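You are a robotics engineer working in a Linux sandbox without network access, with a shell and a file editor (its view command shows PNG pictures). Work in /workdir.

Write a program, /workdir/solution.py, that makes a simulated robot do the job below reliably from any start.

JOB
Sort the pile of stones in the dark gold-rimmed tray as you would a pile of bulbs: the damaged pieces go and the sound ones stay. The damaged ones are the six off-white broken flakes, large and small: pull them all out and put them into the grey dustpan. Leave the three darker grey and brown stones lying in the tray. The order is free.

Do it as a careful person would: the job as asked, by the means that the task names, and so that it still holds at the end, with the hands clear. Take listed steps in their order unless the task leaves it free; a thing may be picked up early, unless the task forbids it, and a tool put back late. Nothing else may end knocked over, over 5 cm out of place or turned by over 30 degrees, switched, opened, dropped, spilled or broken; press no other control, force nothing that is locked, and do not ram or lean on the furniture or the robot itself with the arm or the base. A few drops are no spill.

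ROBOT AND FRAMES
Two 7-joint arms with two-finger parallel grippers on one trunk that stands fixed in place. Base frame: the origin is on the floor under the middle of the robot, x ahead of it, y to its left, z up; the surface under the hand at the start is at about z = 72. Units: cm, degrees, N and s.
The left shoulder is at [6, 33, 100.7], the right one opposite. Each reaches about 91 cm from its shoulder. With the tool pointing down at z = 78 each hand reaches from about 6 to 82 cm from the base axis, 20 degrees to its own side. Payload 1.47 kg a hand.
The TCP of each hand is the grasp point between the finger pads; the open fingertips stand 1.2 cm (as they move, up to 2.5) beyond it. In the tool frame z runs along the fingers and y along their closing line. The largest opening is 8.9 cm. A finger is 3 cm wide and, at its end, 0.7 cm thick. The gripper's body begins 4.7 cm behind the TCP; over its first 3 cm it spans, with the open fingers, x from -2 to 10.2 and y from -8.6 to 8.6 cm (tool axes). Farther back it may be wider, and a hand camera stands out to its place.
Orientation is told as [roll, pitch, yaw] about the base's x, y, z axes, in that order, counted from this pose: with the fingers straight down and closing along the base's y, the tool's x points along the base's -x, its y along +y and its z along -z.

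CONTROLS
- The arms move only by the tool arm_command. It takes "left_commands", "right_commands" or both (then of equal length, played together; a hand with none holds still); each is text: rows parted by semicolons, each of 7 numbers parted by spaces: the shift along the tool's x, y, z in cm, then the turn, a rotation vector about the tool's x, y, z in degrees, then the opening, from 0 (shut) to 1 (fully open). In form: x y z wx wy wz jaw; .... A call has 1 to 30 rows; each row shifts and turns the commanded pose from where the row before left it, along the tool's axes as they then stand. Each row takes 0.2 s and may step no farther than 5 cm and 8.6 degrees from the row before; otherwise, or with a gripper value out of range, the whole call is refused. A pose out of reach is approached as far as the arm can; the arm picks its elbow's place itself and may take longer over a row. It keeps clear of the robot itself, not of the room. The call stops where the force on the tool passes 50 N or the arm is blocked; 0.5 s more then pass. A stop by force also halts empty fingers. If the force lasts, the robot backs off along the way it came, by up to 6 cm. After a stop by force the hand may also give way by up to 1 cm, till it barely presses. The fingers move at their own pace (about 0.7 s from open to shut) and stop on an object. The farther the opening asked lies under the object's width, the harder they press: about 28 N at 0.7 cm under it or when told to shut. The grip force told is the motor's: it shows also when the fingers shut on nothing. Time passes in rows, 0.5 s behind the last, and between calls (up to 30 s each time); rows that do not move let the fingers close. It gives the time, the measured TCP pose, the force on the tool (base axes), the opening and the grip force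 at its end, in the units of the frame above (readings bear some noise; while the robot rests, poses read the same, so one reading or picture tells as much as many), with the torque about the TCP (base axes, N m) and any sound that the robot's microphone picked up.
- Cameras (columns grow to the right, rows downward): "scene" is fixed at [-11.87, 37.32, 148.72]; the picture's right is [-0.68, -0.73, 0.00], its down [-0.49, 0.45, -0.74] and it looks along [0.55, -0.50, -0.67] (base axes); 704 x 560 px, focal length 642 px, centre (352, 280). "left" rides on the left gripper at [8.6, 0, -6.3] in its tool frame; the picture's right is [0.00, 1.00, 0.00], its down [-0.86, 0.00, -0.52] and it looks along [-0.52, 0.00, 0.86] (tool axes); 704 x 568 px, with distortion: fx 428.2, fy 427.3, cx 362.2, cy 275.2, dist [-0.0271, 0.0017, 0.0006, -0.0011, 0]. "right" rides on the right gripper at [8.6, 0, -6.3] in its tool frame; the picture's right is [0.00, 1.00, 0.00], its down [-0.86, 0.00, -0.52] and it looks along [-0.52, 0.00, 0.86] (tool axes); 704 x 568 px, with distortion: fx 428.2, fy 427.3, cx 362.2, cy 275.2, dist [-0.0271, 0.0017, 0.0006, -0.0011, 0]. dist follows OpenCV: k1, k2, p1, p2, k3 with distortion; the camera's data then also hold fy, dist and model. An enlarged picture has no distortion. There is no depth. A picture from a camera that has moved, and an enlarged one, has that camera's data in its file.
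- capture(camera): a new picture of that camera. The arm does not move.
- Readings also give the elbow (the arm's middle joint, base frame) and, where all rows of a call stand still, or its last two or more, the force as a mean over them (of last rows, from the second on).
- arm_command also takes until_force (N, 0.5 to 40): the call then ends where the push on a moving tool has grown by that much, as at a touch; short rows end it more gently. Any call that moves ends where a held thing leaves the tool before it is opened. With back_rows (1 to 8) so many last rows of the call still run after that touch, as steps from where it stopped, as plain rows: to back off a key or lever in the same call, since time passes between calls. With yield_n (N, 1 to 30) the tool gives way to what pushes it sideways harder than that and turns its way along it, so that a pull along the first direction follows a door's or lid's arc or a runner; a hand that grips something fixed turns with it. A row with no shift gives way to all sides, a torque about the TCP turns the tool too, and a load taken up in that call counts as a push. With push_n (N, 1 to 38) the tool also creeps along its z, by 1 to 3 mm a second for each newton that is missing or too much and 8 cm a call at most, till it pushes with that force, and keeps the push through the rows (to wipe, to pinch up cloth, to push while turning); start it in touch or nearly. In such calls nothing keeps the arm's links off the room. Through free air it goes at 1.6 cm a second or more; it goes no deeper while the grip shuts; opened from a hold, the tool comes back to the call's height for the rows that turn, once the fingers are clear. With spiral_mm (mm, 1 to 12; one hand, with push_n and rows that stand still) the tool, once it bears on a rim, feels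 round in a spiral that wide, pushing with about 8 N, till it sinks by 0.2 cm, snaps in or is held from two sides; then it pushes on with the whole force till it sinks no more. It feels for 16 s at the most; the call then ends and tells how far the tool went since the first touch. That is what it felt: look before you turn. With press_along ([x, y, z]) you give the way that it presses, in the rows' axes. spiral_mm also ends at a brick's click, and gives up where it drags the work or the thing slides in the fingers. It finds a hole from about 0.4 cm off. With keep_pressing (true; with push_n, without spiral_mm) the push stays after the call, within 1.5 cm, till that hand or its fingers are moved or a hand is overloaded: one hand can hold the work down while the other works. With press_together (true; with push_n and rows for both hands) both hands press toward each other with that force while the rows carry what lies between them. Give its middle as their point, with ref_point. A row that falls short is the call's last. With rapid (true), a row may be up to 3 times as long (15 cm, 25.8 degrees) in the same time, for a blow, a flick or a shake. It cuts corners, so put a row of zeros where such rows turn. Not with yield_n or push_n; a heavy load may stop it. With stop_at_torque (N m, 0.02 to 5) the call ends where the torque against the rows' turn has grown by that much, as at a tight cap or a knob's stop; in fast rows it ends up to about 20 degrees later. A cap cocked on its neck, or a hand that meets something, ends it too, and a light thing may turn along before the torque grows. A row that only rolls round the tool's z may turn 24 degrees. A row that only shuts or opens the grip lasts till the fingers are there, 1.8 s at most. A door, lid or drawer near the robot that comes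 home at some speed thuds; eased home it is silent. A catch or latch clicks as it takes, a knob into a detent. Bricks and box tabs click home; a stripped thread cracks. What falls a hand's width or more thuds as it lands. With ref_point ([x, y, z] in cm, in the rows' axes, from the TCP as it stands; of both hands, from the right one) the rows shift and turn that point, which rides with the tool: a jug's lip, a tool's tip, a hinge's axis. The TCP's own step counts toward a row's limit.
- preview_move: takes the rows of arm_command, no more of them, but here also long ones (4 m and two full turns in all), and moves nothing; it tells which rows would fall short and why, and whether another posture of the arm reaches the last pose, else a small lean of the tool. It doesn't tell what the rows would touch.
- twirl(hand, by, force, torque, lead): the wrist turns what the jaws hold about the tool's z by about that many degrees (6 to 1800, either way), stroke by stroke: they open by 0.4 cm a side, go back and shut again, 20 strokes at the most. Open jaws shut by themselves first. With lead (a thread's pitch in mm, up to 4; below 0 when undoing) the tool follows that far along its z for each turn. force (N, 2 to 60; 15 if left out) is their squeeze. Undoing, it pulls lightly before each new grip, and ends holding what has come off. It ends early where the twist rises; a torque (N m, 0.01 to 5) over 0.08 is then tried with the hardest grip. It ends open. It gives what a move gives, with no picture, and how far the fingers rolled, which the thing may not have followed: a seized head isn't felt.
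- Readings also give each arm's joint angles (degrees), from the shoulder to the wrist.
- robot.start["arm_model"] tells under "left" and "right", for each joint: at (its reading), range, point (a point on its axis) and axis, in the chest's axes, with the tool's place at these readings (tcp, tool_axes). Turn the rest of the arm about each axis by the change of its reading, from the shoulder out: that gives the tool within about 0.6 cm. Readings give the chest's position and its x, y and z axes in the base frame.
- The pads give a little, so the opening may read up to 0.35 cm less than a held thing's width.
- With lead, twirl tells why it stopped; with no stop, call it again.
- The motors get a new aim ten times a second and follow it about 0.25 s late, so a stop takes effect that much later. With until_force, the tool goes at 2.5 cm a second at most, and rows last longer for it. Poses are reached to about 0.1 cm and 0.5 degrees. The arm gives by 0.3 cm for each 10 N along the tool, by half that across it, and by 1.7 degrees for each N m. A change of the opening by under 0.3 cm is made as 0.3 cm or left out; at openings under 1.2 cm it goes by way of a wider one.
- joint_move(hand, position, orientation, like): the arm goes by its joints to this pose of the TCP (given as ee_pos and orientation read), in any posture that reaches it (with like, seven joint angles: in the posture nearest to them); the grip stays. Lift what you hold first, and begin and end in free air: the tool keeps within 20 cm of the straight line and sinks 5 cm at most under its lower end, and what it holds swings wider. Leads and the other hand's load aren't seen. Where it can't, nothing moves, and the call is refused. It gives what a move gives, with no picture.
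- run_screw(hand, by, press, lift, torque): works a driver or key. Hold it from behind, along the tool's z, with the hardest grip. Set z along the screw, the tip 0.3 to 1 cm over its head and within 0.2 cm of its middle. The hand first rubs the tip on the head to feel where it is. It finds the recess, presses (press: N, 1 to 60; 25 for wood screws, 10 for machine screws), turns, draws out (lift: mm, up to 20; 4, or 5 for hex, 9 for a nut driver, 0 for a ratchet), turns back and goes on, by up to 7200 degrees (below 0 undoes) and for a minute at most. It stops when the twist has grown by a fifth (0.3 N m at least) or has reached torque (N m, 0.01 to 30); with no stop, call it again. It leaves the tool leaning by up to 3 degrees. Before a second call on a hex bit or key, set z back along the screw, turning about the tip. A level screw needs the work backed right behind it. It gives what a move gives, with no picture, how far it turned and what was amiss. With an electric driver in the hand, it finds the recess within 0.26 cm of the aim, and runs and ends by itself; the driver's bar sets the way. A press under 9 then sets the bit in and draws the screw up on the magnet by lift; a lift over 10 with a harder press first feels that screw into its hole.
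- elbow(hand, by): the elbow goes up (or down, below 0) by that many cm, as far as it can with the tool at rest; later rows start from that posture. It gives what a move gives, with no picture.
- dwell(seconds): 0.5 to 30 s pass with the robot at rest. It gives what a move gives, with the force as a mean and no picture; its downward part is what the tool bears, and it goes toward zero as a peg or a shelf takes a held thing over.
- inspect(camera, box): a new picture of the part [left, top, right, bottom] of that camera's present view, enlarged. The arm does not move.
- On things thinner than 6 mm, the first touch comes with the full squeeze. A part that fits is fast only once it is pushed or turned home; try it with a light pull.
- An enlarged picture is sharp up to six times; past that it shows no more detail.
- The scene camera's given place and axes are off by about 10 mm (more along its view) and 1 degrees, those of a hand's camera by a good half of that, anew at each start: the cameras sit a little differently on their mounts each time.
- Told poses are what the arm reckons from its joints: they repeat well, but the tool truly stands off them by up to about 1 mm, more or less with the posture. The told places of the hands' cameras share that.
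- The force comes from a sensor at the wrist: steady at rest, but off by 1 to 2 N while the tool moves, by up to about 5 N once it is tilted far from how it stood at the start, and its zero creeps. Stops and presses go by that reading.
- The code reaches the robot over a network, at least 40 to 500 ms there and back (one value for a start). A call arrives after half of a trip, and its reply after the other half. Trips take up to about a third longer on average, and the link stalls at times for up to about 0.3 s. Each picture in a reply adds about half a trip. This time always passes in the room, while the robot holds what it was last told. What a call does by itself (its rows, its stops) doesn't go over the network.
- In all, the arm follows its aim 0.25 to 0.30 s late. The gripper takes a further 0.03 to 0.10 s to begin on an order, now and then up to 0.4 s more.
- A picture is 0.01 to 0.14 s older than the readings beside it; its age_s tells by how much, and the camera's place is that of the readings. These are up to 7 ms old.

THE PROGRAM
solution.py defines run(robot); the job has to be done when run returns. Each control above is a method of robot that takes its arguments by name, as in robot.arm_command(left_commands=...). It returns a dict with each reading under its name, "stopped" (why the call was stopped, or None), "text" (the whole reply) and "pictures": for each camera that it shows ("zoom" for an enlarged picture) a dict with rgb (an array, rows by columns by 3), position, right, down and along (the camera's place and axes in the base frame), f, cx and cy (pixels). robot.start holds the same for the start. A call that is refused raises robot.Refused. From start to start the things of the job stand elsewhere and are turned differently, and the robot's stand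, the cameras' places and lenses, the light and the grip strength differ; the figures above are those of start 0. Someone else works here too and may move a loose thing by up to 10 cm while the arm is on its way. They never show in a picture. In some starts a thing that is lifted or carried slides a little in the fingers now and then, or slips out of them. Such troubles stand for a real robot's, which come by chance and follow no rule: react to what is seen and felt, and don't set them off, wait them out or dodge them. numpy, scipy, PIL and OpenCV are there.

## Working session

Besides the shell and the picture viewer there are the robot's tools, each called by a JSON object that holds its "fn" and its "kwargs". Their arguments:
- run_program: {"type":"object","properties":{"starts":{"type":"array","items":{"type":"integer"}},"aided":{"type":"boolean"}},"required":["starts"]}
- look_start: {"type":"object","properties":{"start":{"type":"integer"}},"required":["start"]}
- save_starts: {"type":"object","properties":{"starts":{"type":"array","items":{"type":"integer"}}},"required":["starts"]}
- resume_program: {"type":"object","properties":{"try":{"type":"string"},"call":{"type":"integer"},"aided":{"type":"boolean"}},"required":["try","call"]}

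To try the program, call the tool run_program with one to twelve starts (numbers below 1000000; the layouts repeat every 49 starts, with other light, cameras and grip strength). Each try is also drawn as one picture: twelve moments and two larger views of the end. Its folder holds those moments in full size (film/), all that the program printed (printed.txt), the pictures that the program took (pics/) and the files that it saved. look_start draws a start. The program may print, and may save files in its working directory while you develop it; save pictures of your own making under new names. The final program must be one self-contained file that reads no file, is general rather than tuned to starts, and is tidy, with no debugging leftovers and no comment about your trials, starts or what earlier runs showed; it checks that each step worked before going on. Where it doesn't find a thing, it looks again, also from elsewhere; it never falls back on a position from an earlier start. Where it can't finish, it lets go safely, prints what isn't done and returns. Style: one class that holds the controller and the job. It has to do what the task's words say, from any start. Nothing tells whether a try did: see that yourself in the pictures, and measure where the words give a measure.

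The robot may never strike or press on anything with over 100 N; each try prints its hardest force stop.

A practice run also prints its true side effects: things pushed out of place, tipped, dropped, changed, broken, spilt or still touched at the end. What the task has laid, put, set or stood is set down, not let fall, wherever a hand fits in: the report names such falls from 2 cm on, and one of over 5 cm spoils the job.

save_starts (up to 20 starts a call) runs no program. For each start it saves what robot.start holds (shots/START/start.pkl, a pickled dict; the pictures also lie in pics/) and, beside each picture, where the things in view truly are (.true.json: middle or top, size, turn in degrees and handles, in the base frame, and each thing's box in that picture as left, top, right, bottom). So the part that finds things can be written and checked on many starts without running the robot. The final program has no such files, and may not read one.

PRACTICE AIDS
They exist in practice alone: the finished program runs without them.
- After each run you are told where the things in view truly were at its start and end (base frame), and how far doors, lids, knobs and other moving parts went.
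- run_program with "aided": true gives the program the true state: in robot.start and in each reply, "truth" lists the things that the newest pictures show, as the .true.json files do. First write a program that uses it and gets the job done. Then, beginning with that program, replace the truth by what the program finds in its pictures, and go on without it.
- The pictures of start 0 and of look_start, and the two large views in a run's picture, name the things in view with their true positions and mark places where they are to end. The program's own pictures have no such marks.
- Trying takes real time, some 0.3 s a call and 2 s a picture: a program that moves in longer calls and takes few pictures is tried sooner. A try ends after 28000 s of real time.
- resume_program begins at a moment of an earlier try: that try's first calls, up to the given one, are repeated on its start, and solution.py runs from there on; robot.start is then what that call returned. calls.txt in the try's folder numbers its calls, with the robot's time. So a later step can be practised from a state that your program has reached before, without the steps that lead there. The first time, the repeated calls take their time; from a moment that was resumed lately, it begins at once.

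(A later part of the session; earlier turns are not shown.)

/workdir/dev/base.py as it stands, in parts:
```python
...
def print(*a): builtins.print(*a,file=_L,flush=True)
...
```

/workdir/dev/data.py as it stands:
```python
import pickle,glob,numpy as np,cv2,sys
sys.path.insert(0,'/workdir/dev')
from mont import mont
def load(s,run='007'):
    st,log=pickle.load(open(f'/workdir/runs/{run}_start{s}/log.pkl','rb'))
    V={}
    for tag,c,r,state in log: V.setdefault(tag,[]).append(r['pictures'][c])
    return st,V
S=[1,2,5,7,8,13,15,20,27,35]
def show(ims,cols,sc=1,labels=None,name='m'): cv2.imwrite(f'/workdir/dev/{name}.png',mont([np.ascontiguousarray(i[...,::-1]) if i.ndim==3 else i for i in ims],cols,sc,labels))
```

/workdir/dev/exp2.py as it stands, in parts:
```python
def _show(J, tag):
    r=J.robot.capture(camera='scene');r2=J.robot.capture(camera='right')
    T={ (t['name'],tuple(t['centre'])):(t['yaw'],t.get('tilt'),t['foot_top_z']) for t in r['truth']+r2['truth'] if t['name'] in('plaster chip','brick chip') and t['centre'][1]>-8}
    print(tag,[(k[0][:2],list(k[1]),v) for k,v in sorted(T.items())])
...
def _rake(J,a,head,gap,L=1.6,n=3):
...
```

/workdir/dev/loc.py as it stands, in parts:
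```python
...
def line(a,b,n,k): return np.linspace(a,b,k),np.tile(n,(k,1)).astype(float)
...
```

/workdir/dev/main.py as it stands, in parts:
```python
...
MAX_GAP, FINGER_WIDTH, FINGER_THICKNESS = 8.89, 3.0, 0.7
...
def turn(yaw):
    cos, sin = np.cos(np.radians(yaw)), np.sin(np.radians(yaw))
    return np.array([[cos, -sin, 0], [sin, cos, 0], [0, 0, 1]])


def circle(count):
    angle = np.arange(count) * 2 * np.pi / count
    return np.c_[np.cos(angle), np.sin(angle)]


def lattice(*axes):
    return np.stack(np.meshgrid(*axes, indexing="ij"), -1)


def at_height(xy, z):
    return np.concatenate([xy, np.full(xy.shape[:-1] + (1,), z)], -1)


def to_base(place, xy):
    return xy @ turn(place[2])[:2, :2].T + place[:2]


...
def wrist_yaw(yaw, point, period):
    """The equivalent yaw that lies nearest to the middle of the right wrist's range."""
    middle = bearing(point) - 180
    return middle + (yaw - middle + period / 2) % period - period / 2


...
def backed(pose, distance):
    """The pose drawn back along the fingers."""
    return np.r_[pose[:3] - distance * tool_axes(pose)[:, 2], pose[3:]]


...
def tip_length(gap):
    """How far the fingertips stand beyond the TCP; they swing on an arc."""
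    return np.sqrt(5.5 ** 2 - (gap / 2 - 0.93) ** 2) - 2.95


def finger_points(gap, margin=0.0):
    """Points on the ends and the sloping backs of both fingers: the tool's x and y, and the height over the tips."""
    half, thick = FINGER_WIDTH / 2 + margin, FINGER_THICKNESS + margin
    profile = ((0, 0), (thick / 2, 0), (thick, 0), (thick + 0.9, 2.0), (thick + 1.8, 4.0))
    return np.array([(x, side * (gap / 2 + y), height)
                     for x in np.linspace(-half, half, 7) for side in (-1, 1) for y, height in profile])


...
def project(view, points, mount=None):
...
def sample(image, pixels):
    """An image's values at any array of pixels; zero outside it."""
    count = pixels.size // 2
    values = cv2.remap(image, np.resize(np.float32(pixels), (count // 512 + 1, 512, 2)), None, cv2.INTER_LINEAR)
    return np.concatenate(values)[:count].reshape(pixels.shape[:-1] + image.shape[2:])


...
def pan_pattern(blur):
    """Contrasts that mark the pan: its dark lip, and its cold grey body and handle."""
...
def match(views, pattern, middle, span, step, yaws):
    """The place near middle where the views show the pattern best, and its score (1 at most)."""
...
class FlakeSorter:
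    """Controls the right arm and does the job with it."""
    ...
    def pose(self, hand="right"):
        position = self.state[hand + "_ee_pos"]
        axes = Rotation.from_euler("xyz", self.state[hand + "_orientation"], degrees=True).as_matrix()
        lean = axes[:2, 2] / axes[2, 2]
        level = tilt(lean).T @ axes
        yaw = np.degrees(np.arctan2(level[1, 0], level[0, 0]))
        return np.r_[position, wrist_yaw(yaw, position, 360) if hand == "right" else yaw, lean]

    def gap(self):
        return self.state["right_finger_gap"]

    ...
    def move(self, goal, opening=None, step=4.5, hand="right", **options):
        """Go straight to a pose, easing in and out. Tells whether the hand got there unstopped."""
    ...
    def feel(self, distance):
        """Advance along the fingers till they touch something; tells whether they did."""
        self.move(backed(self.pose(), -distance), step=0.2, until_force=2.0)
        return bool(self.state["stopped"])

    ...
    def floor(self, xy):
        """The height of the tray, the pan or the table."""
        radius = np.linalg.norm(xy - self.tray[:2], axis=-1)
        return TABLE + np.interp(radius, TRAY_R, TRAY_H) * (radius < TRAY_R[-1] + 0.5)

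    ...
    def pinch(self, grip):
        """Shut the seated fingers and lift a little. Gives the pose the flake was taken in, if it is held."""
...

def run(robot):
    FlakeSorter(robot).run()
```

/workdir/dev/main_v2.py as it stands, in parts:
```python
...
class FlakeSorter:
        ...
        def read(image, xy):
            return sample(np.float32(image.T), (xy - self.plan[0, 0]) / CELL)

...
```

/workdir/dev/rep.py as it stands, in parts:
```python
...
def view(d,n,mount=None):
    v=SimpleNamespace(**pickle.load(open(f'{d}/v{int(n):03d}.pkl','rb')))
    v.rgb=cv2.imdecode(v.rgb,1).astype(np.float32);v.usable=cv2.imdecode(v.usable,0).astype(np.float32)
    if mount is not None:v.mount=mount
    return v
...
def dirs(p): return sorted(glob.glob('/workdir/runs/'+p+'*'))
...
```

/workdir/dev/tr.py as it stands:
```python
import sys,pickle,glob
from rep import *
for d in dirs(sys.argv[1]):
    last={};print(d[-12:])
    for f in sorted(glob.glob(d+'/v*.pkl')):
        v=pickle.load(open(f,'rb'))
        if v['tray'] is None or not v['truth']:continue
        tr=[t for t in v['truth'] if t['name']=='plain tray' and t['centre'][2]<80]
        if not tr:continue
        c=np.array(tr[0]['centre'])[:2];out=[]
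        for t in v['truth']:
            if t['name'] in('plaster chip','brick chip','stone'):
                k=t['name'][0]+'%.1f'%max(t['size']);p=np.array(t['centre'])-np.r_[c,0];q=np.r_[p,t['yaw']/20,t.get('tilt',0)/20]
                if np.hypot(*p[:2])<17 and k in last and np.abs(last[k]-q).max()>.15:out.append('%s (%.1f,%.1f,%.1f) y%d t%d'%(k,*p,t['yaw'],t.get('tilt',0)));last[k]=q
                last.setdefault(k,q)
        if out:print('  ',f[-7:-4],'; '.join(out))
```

```bash
cd /workdir && sed -i "s/k=t\['name'\]\[0\]+'%.1f'%max(t\['size'\])/k=t['name'][0]+'%.1fx%.1f'%tuple(t['size'][:2])/" dev/tr.py; grep -n "^ *#7[6-9]\|^ *#8[0-6]" runs/015_start103/log.txt | cut -c1-150; python - <<'E'
s=open('dev/exp2.py').read()
s=s[:s.index("def run(robot)")]+'''def _get(J,size):
    r=J.robot.capture(camera='scene');r2=J.robot.capture(camera='right')
    return [t for t in r['truth']+r2['truth'] if t['name']=='plaster chip' and t['size'][0]==size][0]
def _grip(J,c,az,opening,width,lean=None):
    yaw=wrist_yaw(az+90,c,180);P=finger_points(opening);P=P[P[:,2]==0,:2]
    if lean is None:
        L=lattice(*[np.linspace(-0.4,0.4,33)]*2).reshape(-1,2);W=to_base(np.r_[c,yaw],P)
        low=(J.floor(W)+L@(W-c).T).max(1);lean=L[(low+0.1*np.abs(L).sum(1)).argmin()]
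    s=backed(np.r_[c,74.2,yaw,lean],tip_length(opening))
    J.move(backed(s,6),opening);J.move(backed(s,1.0),step=2);J.feel(2.5)
    print('lean',lean,'tip',backed(J.pose(),-tip_length(J.gap()))[:3].round(2))
    r=J.pinch(SimpleNamespace(width=width,opening=opening));print('held',r is not None,J.gap())
    if r is not None: J.feel(2);J.move(backed(J.pose(),0.1),opening)
    J.move(backed(J.pose(),2),step=1);J.move(backed(J.pose(),12),MAX_GAP)
def run(robot):
    J=FlakeSorter(robot);J.tray=np.array([50,13,0.])
    _rake(J,(56.9,15.6),0,4.5,2.9,n=1);_show(J,'off')
    for k in range(2):
        t=_get(J,6.0);c=np.array(t['centre'][:2]);n=turn(t['yaw']+90)[:2,0]
        _grip(J,c+0.7*n,t['yaw'],7.0,5.9);_show(J,'len')
'''
open('dev/exp2.py','w').write(s)
E
cat dev/main.py dev/exp2.py > solution.py
```

```text
153:    #76 move [  45.18    5.08   81.9  -135.      0.     -0.  ] step=1 -> True [  45.17    5.05   81.92 -135.      0.     -0.  ] F [-0.1, 0.1, -0.6
154:    #77 move [  54.24  -35.9    81.9  -148.      0.     -0.  ] step=2.50 -> True [  54.42  -35.85   81.81 -147.8     0.01   -0.01] F [0.0, 0.1, -0
155:    #78 look
156:    #79 look_scene
157:    #80 move [  54.24  -35.9    73.   -148.      0.     -0.  ] step=0.30 until_force=2.00 -> False [  54.28  -35.95   75.15 -147.8     0.     -0. 
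158:    #81 move [  54.28  -35.95   75.25 -147.8     0.     -0.  ] 4.82 -> True [  54.27  -35.95   75.24 -147.8     0.     -0.  ] F [0.0, 0.2, -0.3] g
159:    #82 move [  54.27  -35.95   86.   -147.8     0.     -0.  ] step=2 -> True [  54.18  -35.93   86.06 -147.8     0.     -0.  ] F [-0.1, 0.0, -0.6
166:        #83 move [ 58.23  14.33  84.37 -90.     0.    -0.07] 2.88 -> True [ 58.43  14.22  84.35 -90.2   -0.    -0.07] F [0.2, 0.4, -0.7] gap 2.88 
167:        #84 look
168:        #85 move [ 58.23  14.68  79.19 -90.     0.    -0.07] step=2 -> True [ 58.13  14.74  79.12 -90.2   -0.    -0.07] F [0.0, 0.1, -0.2] gap 2.8
169:        #86 move [ 58.13  14.92  76.48 -90.2   -0.    -0.07] step=0.20 until_force=2.00 -> False [ 58.16  14.82  77.3  -90.3   -0.    -0.07] F [0.
```

{"fn": "resume_program", "kwargs": {"try": "015_start103", "call": 83, "aided": true}}

```text
start 103: the program ran to its end; ended at 226 s after 35 calls; force stops 0; side effects: none; picture: runs/016_start103/film.png
truly, at the start (base frame, cm): plaster chip middle [59.1, 9.1, 74.3], turned -99.0 degrees; dustpan middle [54.6, -25.3, 75.2], turned -43.0 degrees; plaster chip middle [58.1, 15.9, 75.2], turned -90.0 degrees; plaster chip middle [50.0, 12.4, 75.5], turned -93.0 degrees; plaster chip middle [48.1, 22.2, 74.2], turned 0.0 degrees; plaster chip middle [41.1, 14.8, 73.7], turned -90.0 degrees; plaster chip middle [45.4, 5.0, 74.0], turned -30.0 degrees; stone middle [50.2, 14.9, 74.1], turned 0.0 degrees; plain tray middle [50.0, 13.0, 74.1], turned -90.0 degrees; stone middle [49.8, 10.5, 73.9], turned 0.0 degrees; brick chip middle [57.4, 13.9, 74.0], turned -90.0 degrees
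truly, at the end (base frame, cm): plaster chip middle [60.0, 8.8, 74.0], turned -126.0 degrees; dustpan middle [54.6, -25.3, 75.2], turned -43.0 degrees; plaster chip middle [60.1, 16.2, 73.8], turned -71.0 degrees; plaster chip middle [59.6, -21.1, 73.0], turned 100.0 degrees; plaster chip middle [50.9, -29.0, 73.3], turned -60.0 degrees; plaster chip middle [64.2, -23.9, 73.0], turned 88.0 degrees; plaster chip middle [54.4, -36.1, 73.2], turned -43.0 degrees; brick chip middle [57.2, 14.3, 74.0], turned -89.0 degrees; stone middle [50.4, 15.0, 74.1], turned 0.0 degrees; stone middle [49.8, 10.5, 73.9], turned 0.0 degrees; plain tray middle [50.0, 13.0, 74.1], turned -90.0 degrees; work stool middle [93.2, 27.2, 89.7], turned -62.0 degrees; denim rag middle [91.6, 21.1, 107.4], its own corners [[74.4, 25.3, 107.5], [88.3, 5.6, 106.8], [107.4, 18.6, 107.4], [97.2, 39.0, 107.5]], 100% lying open; knotted plastic bag middle [38.4, 64.5, 74.0]
touch tip [56.91 15.58 74.86] [0.0, -0.4, 0.4]
   [57.65 15.56 74.92] [-0.3, 0.2, 0.3] None
   [58.34 15.57 74.9 ] [-0.5, 1.0, 2.1] None
   [59.17 15.59 74.86] [0.2, -0.4, 1.5] None
   [59.92 15.58 74.8 ] [-1.5, 0.7, 0.9] None
off [('br', [57.8, 13.9, 74.1], (-90.0, 8, [72.8, 75.4])), ('pl', [59.7, 9.0, 74.3], (-113.0, 23, [73.0, 75.7])), ('pl', [61.0, 15.5, 73.9], (-91.0, 9, [73.2, 74.7]))]
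lean [-0.4 -0.1] tip [61.5  15.44 74.94]
held False 6.96
len [('br', [57.4, 14.3, 74.1], (-91.0, 8, [72.8, 75.4])), ('pl', [59.8, 9.1, 74.1], (-126.0, 16, [73.1, 75.2])), ('pl', [60.9, 15.2, 73.9], (-92.0, 9, [73.1, 74.7]))]
lean [-0.275 -0.125] tip [61.7  15.11 74.22]
held False 7.0
len [('br', [57.2, 14.3, 74.0], (-89.0, 7, [72.8, 75.3])), ('pl', [60.0, 8.8, 74.0], (-126.0, 2, [73.4, 74.7])), ('pl', [60.1, 16.2, 73.8], (-71.0, 10, [73.1, 74.4]))]
```

```bash
cd /workdir/dev; cat > t14.py <<'E'
from rep import *
def hovers(p):
    for d in dirs(p):
        L=open(d+'/log.txt').read().split('\n');cur=None;inap=False
        for l in L:
            l=l.strip()
            if m:=re.match(r'pick mean\[(.*?)\]',l):cur=np.array(m[1].split(),float)
            if l.startswith('approach'):inap=True
            if l.startswith('= approach'):inap=False
            if inap and (m:=re.match(r'#(\d+) look$',l)):
                v=view(d,m[1]);yield d,v,min(v.flakes,key=lambda f:np.linalg.norm(f.mean(0)-cur))
if __name__=='__main__':
  ims=[]
  for d,v,f in hovers(sys.argv[1]):
    im=np.uint8(v.rgb*(0.6+0.4*v.usable[...,None]));cv2.polylines(im,[M.project(v,f).astype(np.int32)],1,(0,0,255),2);ims.append(im[60:480,100:620])
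  show(ims[:30],6,.5)
E
python t14.py 015
```

```text
(no output)
```

View /workdir/dev/m.png

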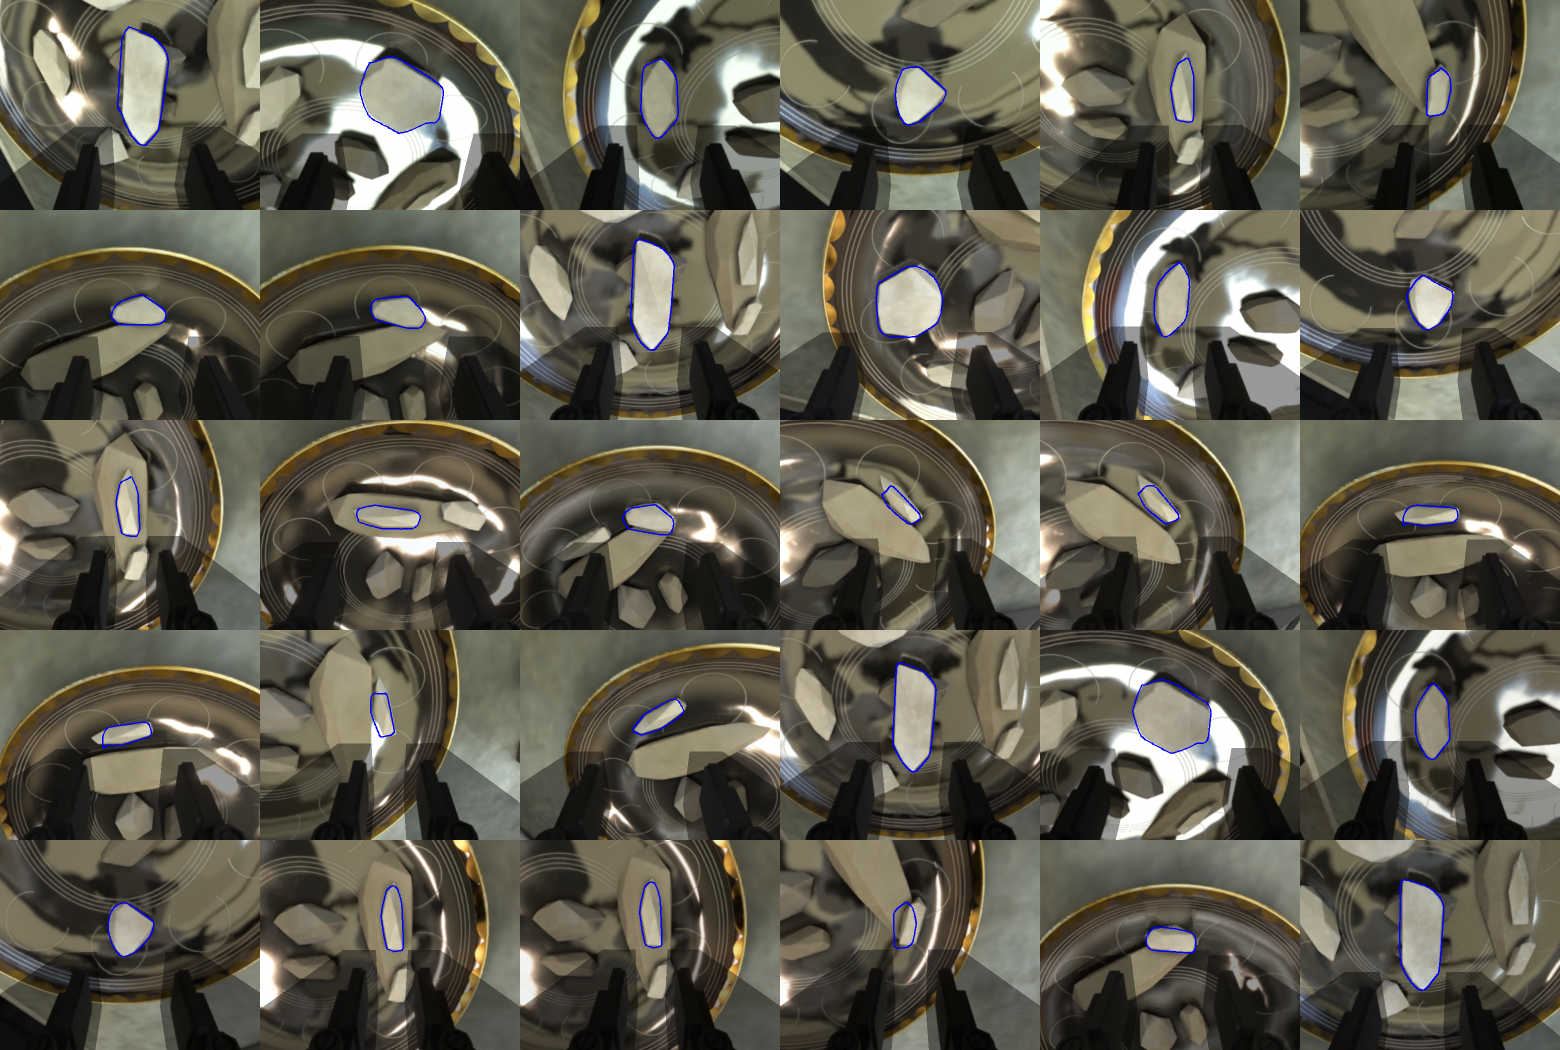

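```bash
cd /workdir/dev; cat > t15.py <<'E'
from t14 import *
def shows(view, flake):
    outward = flake - flake.mean(0)
    along = np.roll(flake, -3, 0) - np.roll(flake, 3, 0)
    outward = np.cross(along, (0, 0, 1)); outward /= np.linalg.norm(outward, axis=1, keepdims=True)
    inner, outer = (np.log(M.sample(view.rgb[..., 2], M.project(view, flake + d * outward)) + 5) for d in (-0.45, 0.4))
    level = np.median(inner)
    return np.mean((np.abs(inner-level) < 0.3) & (np.abs(inner - outer) > 0.12))
rng=np.random.default_rng(0);T=[];S={0.5:[],1:[],2:[],5:[],9:[]}
for d,v,f in hovers('015'):
    T.append(shows(v,f))
    for r in S:
        for u in M.circle(12):S[r].append(shows(v,f+np.r_[r*u,0]))
print(np.array(T))
for r in S:print(r,np.percentile(S[r],[10,50,90,99,100]))
E
python t15.py; cat > t16.py <<'E'
from rep import *
def arrivals(p):
    for d in dirs(p):
        L=[l.strip() for l in open(d+'/log.txt')]
        for a,b in zip(L,L[1:]):
            if (m:=re.match(r'#(\d+) look$',a)) and (n:=re.match(r'#(\d+) look_scene$',b)):yield d,view(d,m[1]),view(d,n[1])
if __name__=='__main__':
  ims=[]
  for i,(d,h,s) in enumerate(arrivals('015')):
    if i%2==0:ims+=[np.uint8(h.rgb[:560]*(0.6+0.4*h.usable[:560,:,None])),np.uint8(s.rgb)]
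  show(ims,6,.4)
E
python t16.py
```

```text
[1.   0.91 0.95 1.   0.99 1.   1.   0.99 1.   0.98 1.   0.97 0.98 1.   0.96 0.92 0.96 0.93 0.89 0.82 1.   1.   0.97 1.   0.99 0.91 0.92 0.33 1.   1.   0.93 1.   1.   0.94 0.31 1.   1.  ]
0.5 [0.31 0.66 0.91 1.   1.  ]
1 [0.14 0.34 0.65 0.88 0.91]
2 [0.12 0.31 0.61 0.79 0.89]
5 [0.18 0.36 0.59 0.73 0.8 ]
9 [0.07 0.28 0.47 0.67 0.72]
```

View /workdir/dev/m.png

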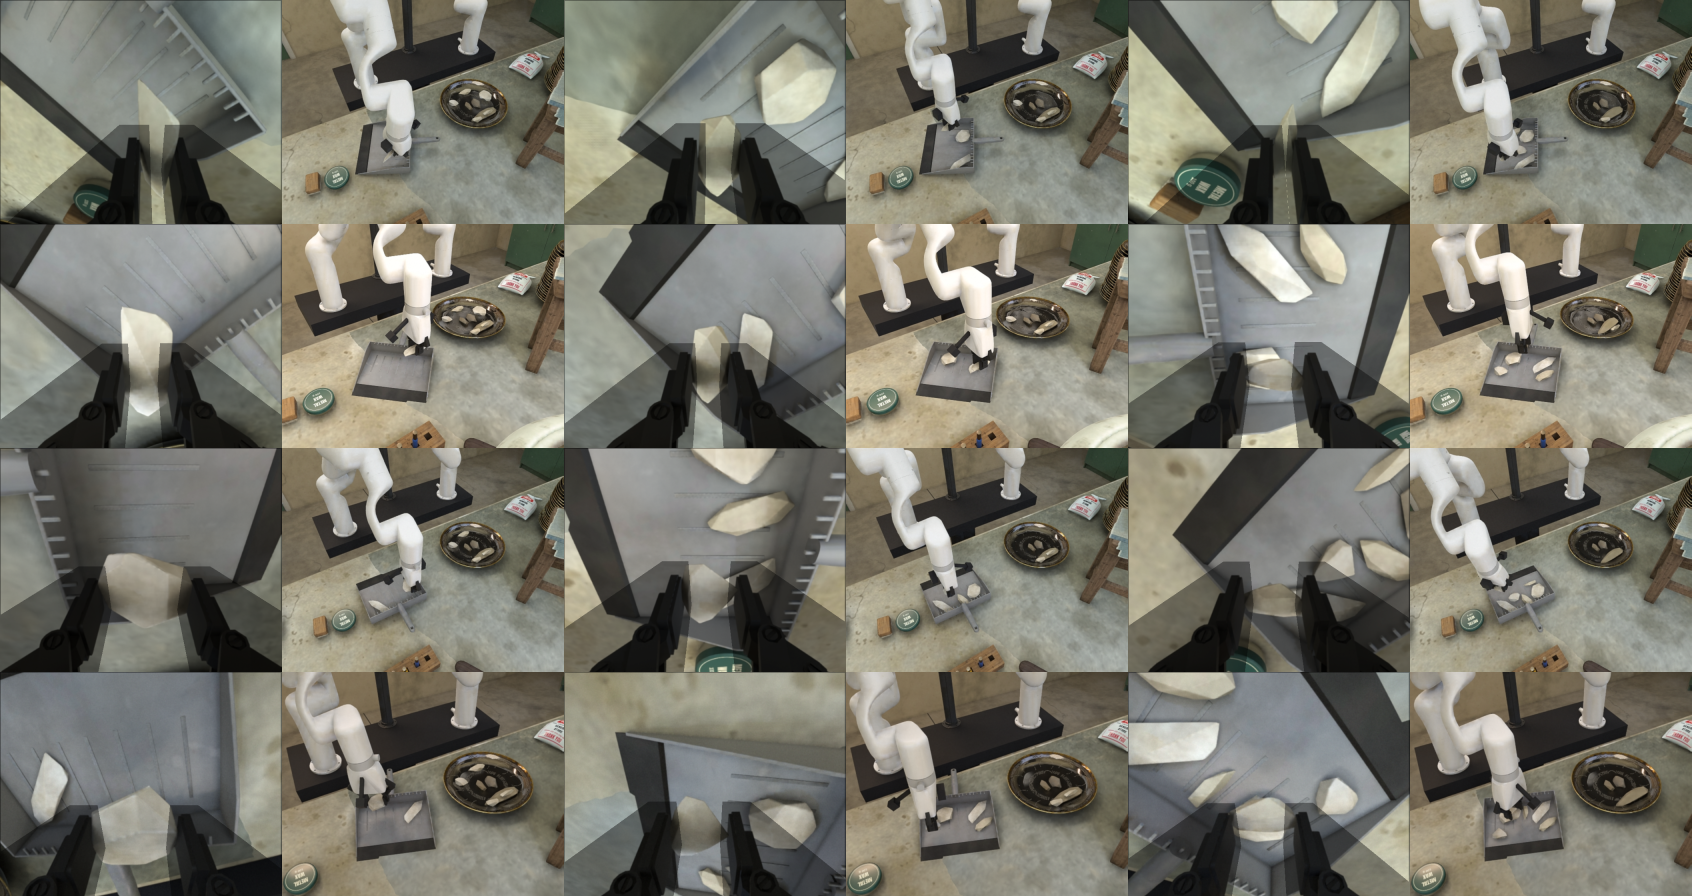

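```bash
cd /workdir/dev; cat > t17.py <<'E'
from t16 import *
last=None
for d,h,s in arrivals(sys.argv[1]):
    f=lambda v:M.match([v],M.pan_pattern(1.0),h.pan,(14,14),0.5,[h.pan[2]])
    if d!=last: last=d;r=f(view(d,3));print('\n',d[-8:],(r[0]-h.pan)[:2],'%.2f'%r[1],end=' | ')
    q=f(s);print('%.1f/%.2f'%(np.linalg.norm(q[0]-r[0]),q[1]),end=' ')
E
python t17.py 015; cat > t18.py <<'E'
from rep import *
d=dirs('010_start111')[0];ims=[]
for n in (6,8,11,13,15,17):
    v=view(d,n);im=np.uint8(v.rgb)
    for pl,c in(((57,-36.75,297.5),(0,255,0)),((67.25,-46,352),(255,0,0))):
        P=M.at_height(M.to_base(np.array(pl),np.array([(12.8,-12),(8.5,-12),(8.5,12),(12.8,12),(12.8,-12),(-8.5,-12),(-8.5,12),(8.5,12)])),72.3)
        cv2.polylines(im,[M.project(v,P).astype(np.int32)],0,c,2)
    ims.append(im)
show(ims,3,.7)
E
python t18.py
```

```text
 start100 [0.5 0.5] 0.94 | 0.5/0.88 0.5/0.92 0.5/0.91 0.5/0.91 0.0/0.67 0.5/0.88 
 start103 [-2.5 -0.5] 0.90 | 0.5/0.89 0.5/0.91 0.0/0.86 0.5/0.84 0.5/0.87 
 start109 [ 0.5 -0.5] 0.88 | 0.5/0.59 0.0/0.72 1.5/0.50 1.5/0.57 0.0/0.84 0.0/0.64 
 start113 [0.5 2.5] 0.89 | 0.0/0.88 0.0/0.85 0.7/0.89 0.0/0.88 0.5/0.81 0.0/0.86 
```

View /workdir/dev/m.png

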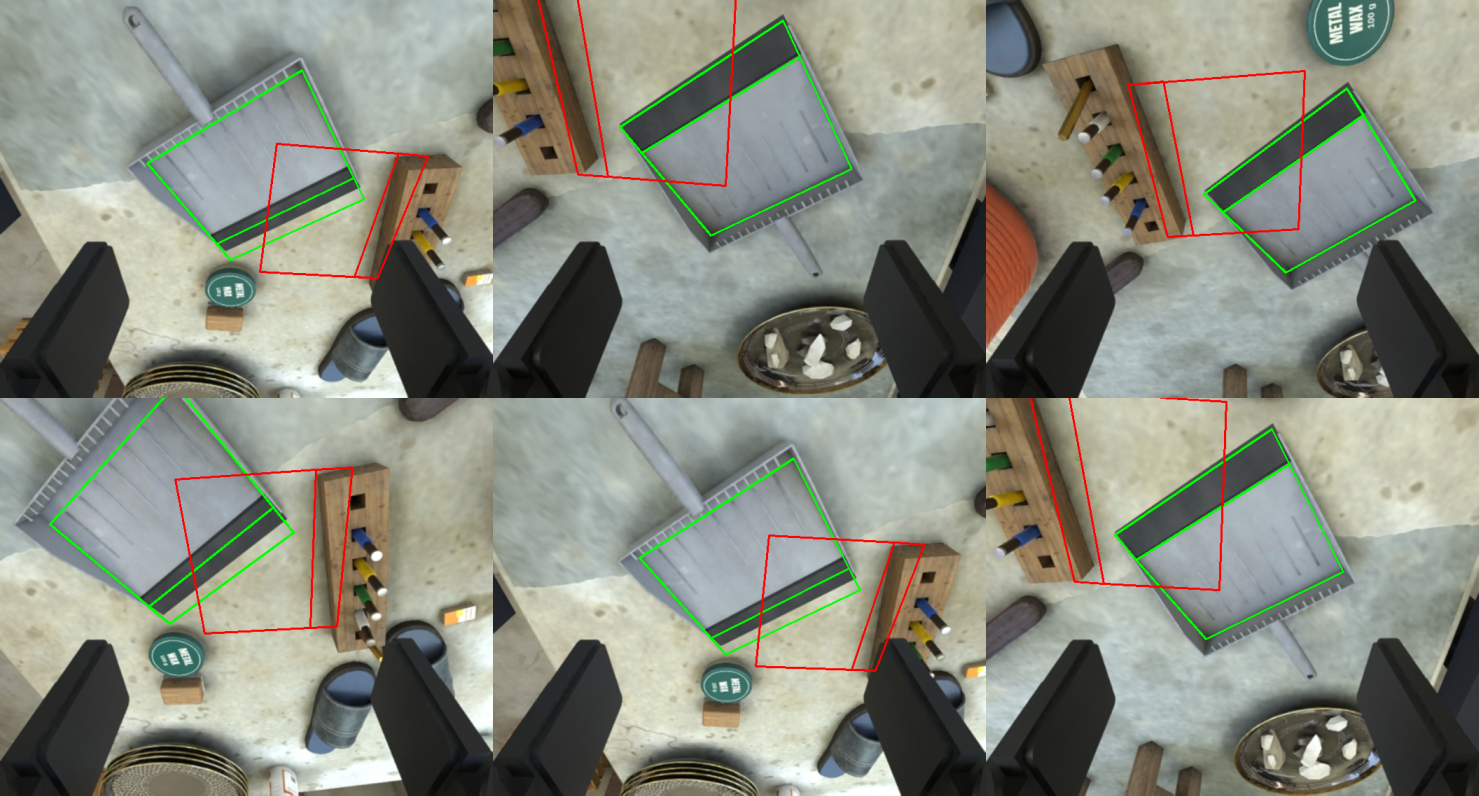

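```bash
cd /workdir; grep -h "step=0.30 until_force" runs/01[05]_*/log.txt | python -c "
import sys,re,numpy as np
o=[]
for l in sys.stdin:
    a,b=[np.array(x.split(),float) for x in re.findall(r'\[([-0-9. ]+)\]',l)[:2]];o.append(b[2]-(a[2]+1.5+0.3))
print(np.round(o,2))"; sed -n '/^class FlakeSorter/,/ picking/p' dev/main.py | tail -75; grep -n "^ *#4[7-9] \|^ *#5[0-3] " runs/010_start110/log.txt | cut -c1-260
```

```text
[ 0.61  0.23  0.17  1.28  1.54  0.32  0.04  0.17  0.3   0.15  0.12  0.09
  0.28  0.17 -0.31  0.43  0.01  0.42 -0.11  0.3   0.55  0.72 -0.11  0.11
  0.08  0.18 -0.09  0.14 -0.01  0.46  0.08  0.3   0.21  0.4   0.07  0.21
  0.28  0.19  0.36  0.47  0.05  0.34  0.35  0.35  0.11  0.03  0.12  0.06
  0.13 -0.22  0.61 -0.12  0.23  0.21  0.16 -0.17  0.3 ]
                                               like=[aim, 6, 0, 108, 0, 66, aim - 180 - yaw])
        except self.robot.Refused:
            self.state = self.robot.elbow(hand="right", by=20)

    # ------------------------------------------------------------ looking

    def look(self):
        """A view from the right hand, without the pixels that its fingers hide."""
        view = make_view(self.robot.capture(camera="right")["pictures"]["right"], self.mount)
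        pose, gap = self.pose(), self.gap()
        tip = tip_length(gap) + 0.4
        finger = np.array([(x, gap / 2 + y, z) for x in (-2.1, 2.1)
                           for y, z in ((-0.5, tip), (1.3, tip), (-0.5, -4.7), (5.5, -4.7), (3.5, tip - 4))])
        for side in (-1, 1):
            view.usable[cover(view, pose[:3] + finger * (1, side, 1) @ tool_axes(pose).T)] = 0
        return view

    def look_scene(self):
        return make_view(self.robot.capture(camera="scene")["pictures"]["scene"], np.zeros(6))

    def look_round(self, middle, sides, height=23.0):
        """Views of a spot from several sides (degrees from the side away from the shoulder)."""
        self.rise(TRAVEL)
        self.raise_elbow()
        here = self.pose()
        views = []
        for side in sorted(sides, reverse=bool(here[3] > bearing(here) - 180)):
            yaw = bearing(middle) - 180 + side
            span = to_base(np.r_[middle[:2], yaw], np.array([7 - 0.53 * height, 0])) - SHOULDER[:2]
            outward = span / np.linalg.norm(span)
            pose = np.r_[SHOULDER[:2] + outward * np.clip(np.linalg.norm(span), 28, 72), TABLE + height, yaw, 0, 0]
            while not in_reach(pose[:3], pose[4:]):
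                pose -= np.r_[0.2 * outward, 0, 0, 0.02 * outward]
            self.move(pose, MAX_GAP)
            views.append(self.look())
        return views

    def find(self, pattern, guess, sides, height, least):
        """The place of the tray or the pan, and views of it; looks from elsewhere where it isn't seen."""
        for attempt in range(4):
            if guess is None:
                wide = [self.look_scene()]
                if attempt > 1:
                    wide = [self.look_round(spot, (0,), 38)[0] for spot in ((45, -42), (48, -18), (42, 8))]
                guess = locate(wide, pattern)[0]
            views = self.look_round(guess, sides, height)
            place, score = locate(views, pattern, guess, (16, 16))
            if score > least and np.linalg.norm((place - guess)[:2]) < 6:
                return place, views
            guess = place if score > least else None
        raise RuntimeError("the tray or the dustpan was not found")

    def find_pan(self):
        self.pan, views = self.find(pan_pattern, self.pan, (-90, 90), 32, 0.55)
        return views

    def survey_tray(self):
        """Find the tray, calibrate the hand's camera on it, and measure the flakes in it."""
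        self.tray, views = self.find(tray_pattern, self.tray, np.linspace(-150, 150, 6), 23, 0.25)
        self.mount[:], self.tray[:2] = calibrate(views, self.tray)
        span = np.arange(-15.5, 15.5, CELL)
        space = lattice(self.tray[0] + span, self.tray[1] + span, TRAY_FLOOR + np.arange(0.1, 3.6, 0.2))
        self.plan = space[:, :, 0, :2]
        inside = np.linalg.norm(self.plan - self.tray[:2], axis=-1) < 15
        possible = inside[..., None] & (space[..., 2] > self.floor(self.plan)[..., None])
        colours = [against_table(view, self.tray) for view in views]
        maps = [paleness_in_tray(view, image) for view, image in zip(views, colours)]
        self.flakes = [girdle(views, maps, body) for body in pale_bodies(views, maps, space, possible, 1.08)]
        for view in views:
            for flake in self.flakes:
                view.usable[cover(view, np.r_[flake + (0, 0, 0.25), flake - (0, 0, 0.6)])] = 0
        self.stones = stone_cells(matt_ground(views, colours, space[:, :, 1:12]) & inside, self.plan, self.flakes)
        self.felt = np.zeros(inside.shape)

    # ------------------------------------------------------------ picking
93:      #47 move [ 36.72  14.83  82.33 -90.     0.08   0.  ] 3.94 -> True [ 36.58  14.95  82.31 -89.9    0.08   0.  ] F [0.1, 0.1, 0.2] gap 3.91 0.0 t 110.6 
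94:      #48 move [ 36.41  14.83  78.14 -90.     0.08   0.  ] step=2 -> True [ 36.42  14.78  78.07 -90.     0.08   0.  ] F [0.1, -0.1, 0.4] gap 3.91 0.0 t 112.3 
95:      #49 move [ 36.21  14.83  75.5  -90.     0.08   0.  ] step=0.20 until_force=2.00 -> False [ 36.25  14.77  75.7  -90.     0.07   0.  ] F [0.0, -0.2, 0.9] gap 3.91 0.1 t 116.0 : the force on the tool changed by as much as
97:    #50 move [ 36.25  14.77  75.71 -90.     0.07   0.  ] 2.74 -> True [ 36.28  14.78  75.75 -90.     0.07   0.  ] F [1.1, 0.0, 1.6] gap 2.93 5.1 t 117.6 
98:    #51 move [ 36.25  14.77  75.71 -90.     0.07   0.  ] 0 -> True [ 36.29  14.8   75.76 -90.     0.07   0.  ] F [0.5, -0.5, 2.9] gap 2.93 26.5 t 119.1 
99:    #52 move [ 36.4   14.8   77.26 -90.     0.07   0.  ] step=0.50 -> True [ 36.31  14.8   77.16 -90.     0.07   0.  ] F [0.4, -0.2, 0.0] gap 2.57 27.9 t 121.6 
100:    #53 move [ 36.2   14.8   75.66 -90.     0.07   0.  ] step=0.20 until_force=2.00 -> False [ 36.3   14.79  76.4  -90.     0.07   0.  ] F [0.5, -0.3, 0.8] gap 2.57 28.2 t 123.7  the force on the tool changed by as much as 
```

```bash
cd /workdir/dev; python - <<'E'
from rep import *
d=dirs('010_start111')[0]
sp=M.lattice(np.arange(15,110,.15),np.arange(-85,45,.15))
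ims=[]
for n in (11,13):
    v=view(d,n);im=np.uint8(M.sample(v.rgb,M.project(v,M.at_height(sp,72.))))
    for x in range(20,110,10):cv2.line(im,(0,int((x-15)/.15)),(900,int((x-15)/.15)),(255,255,0));cv2.putText(im,str(x),(0,int((x-15)/.15)),0,.5,(255,0,0))
    for y in range(-80,45,10):cv2.line(im,(int((y+85)/.15),0),(int((y+85)/.15),900),(255,255,0));cv2.putText(im,str(y),(int((y+85)/.15),12),0,.5,(255,0,0))
    ims.append(im)
show(ims,2,.9)
E
```

```text
(no output)
```

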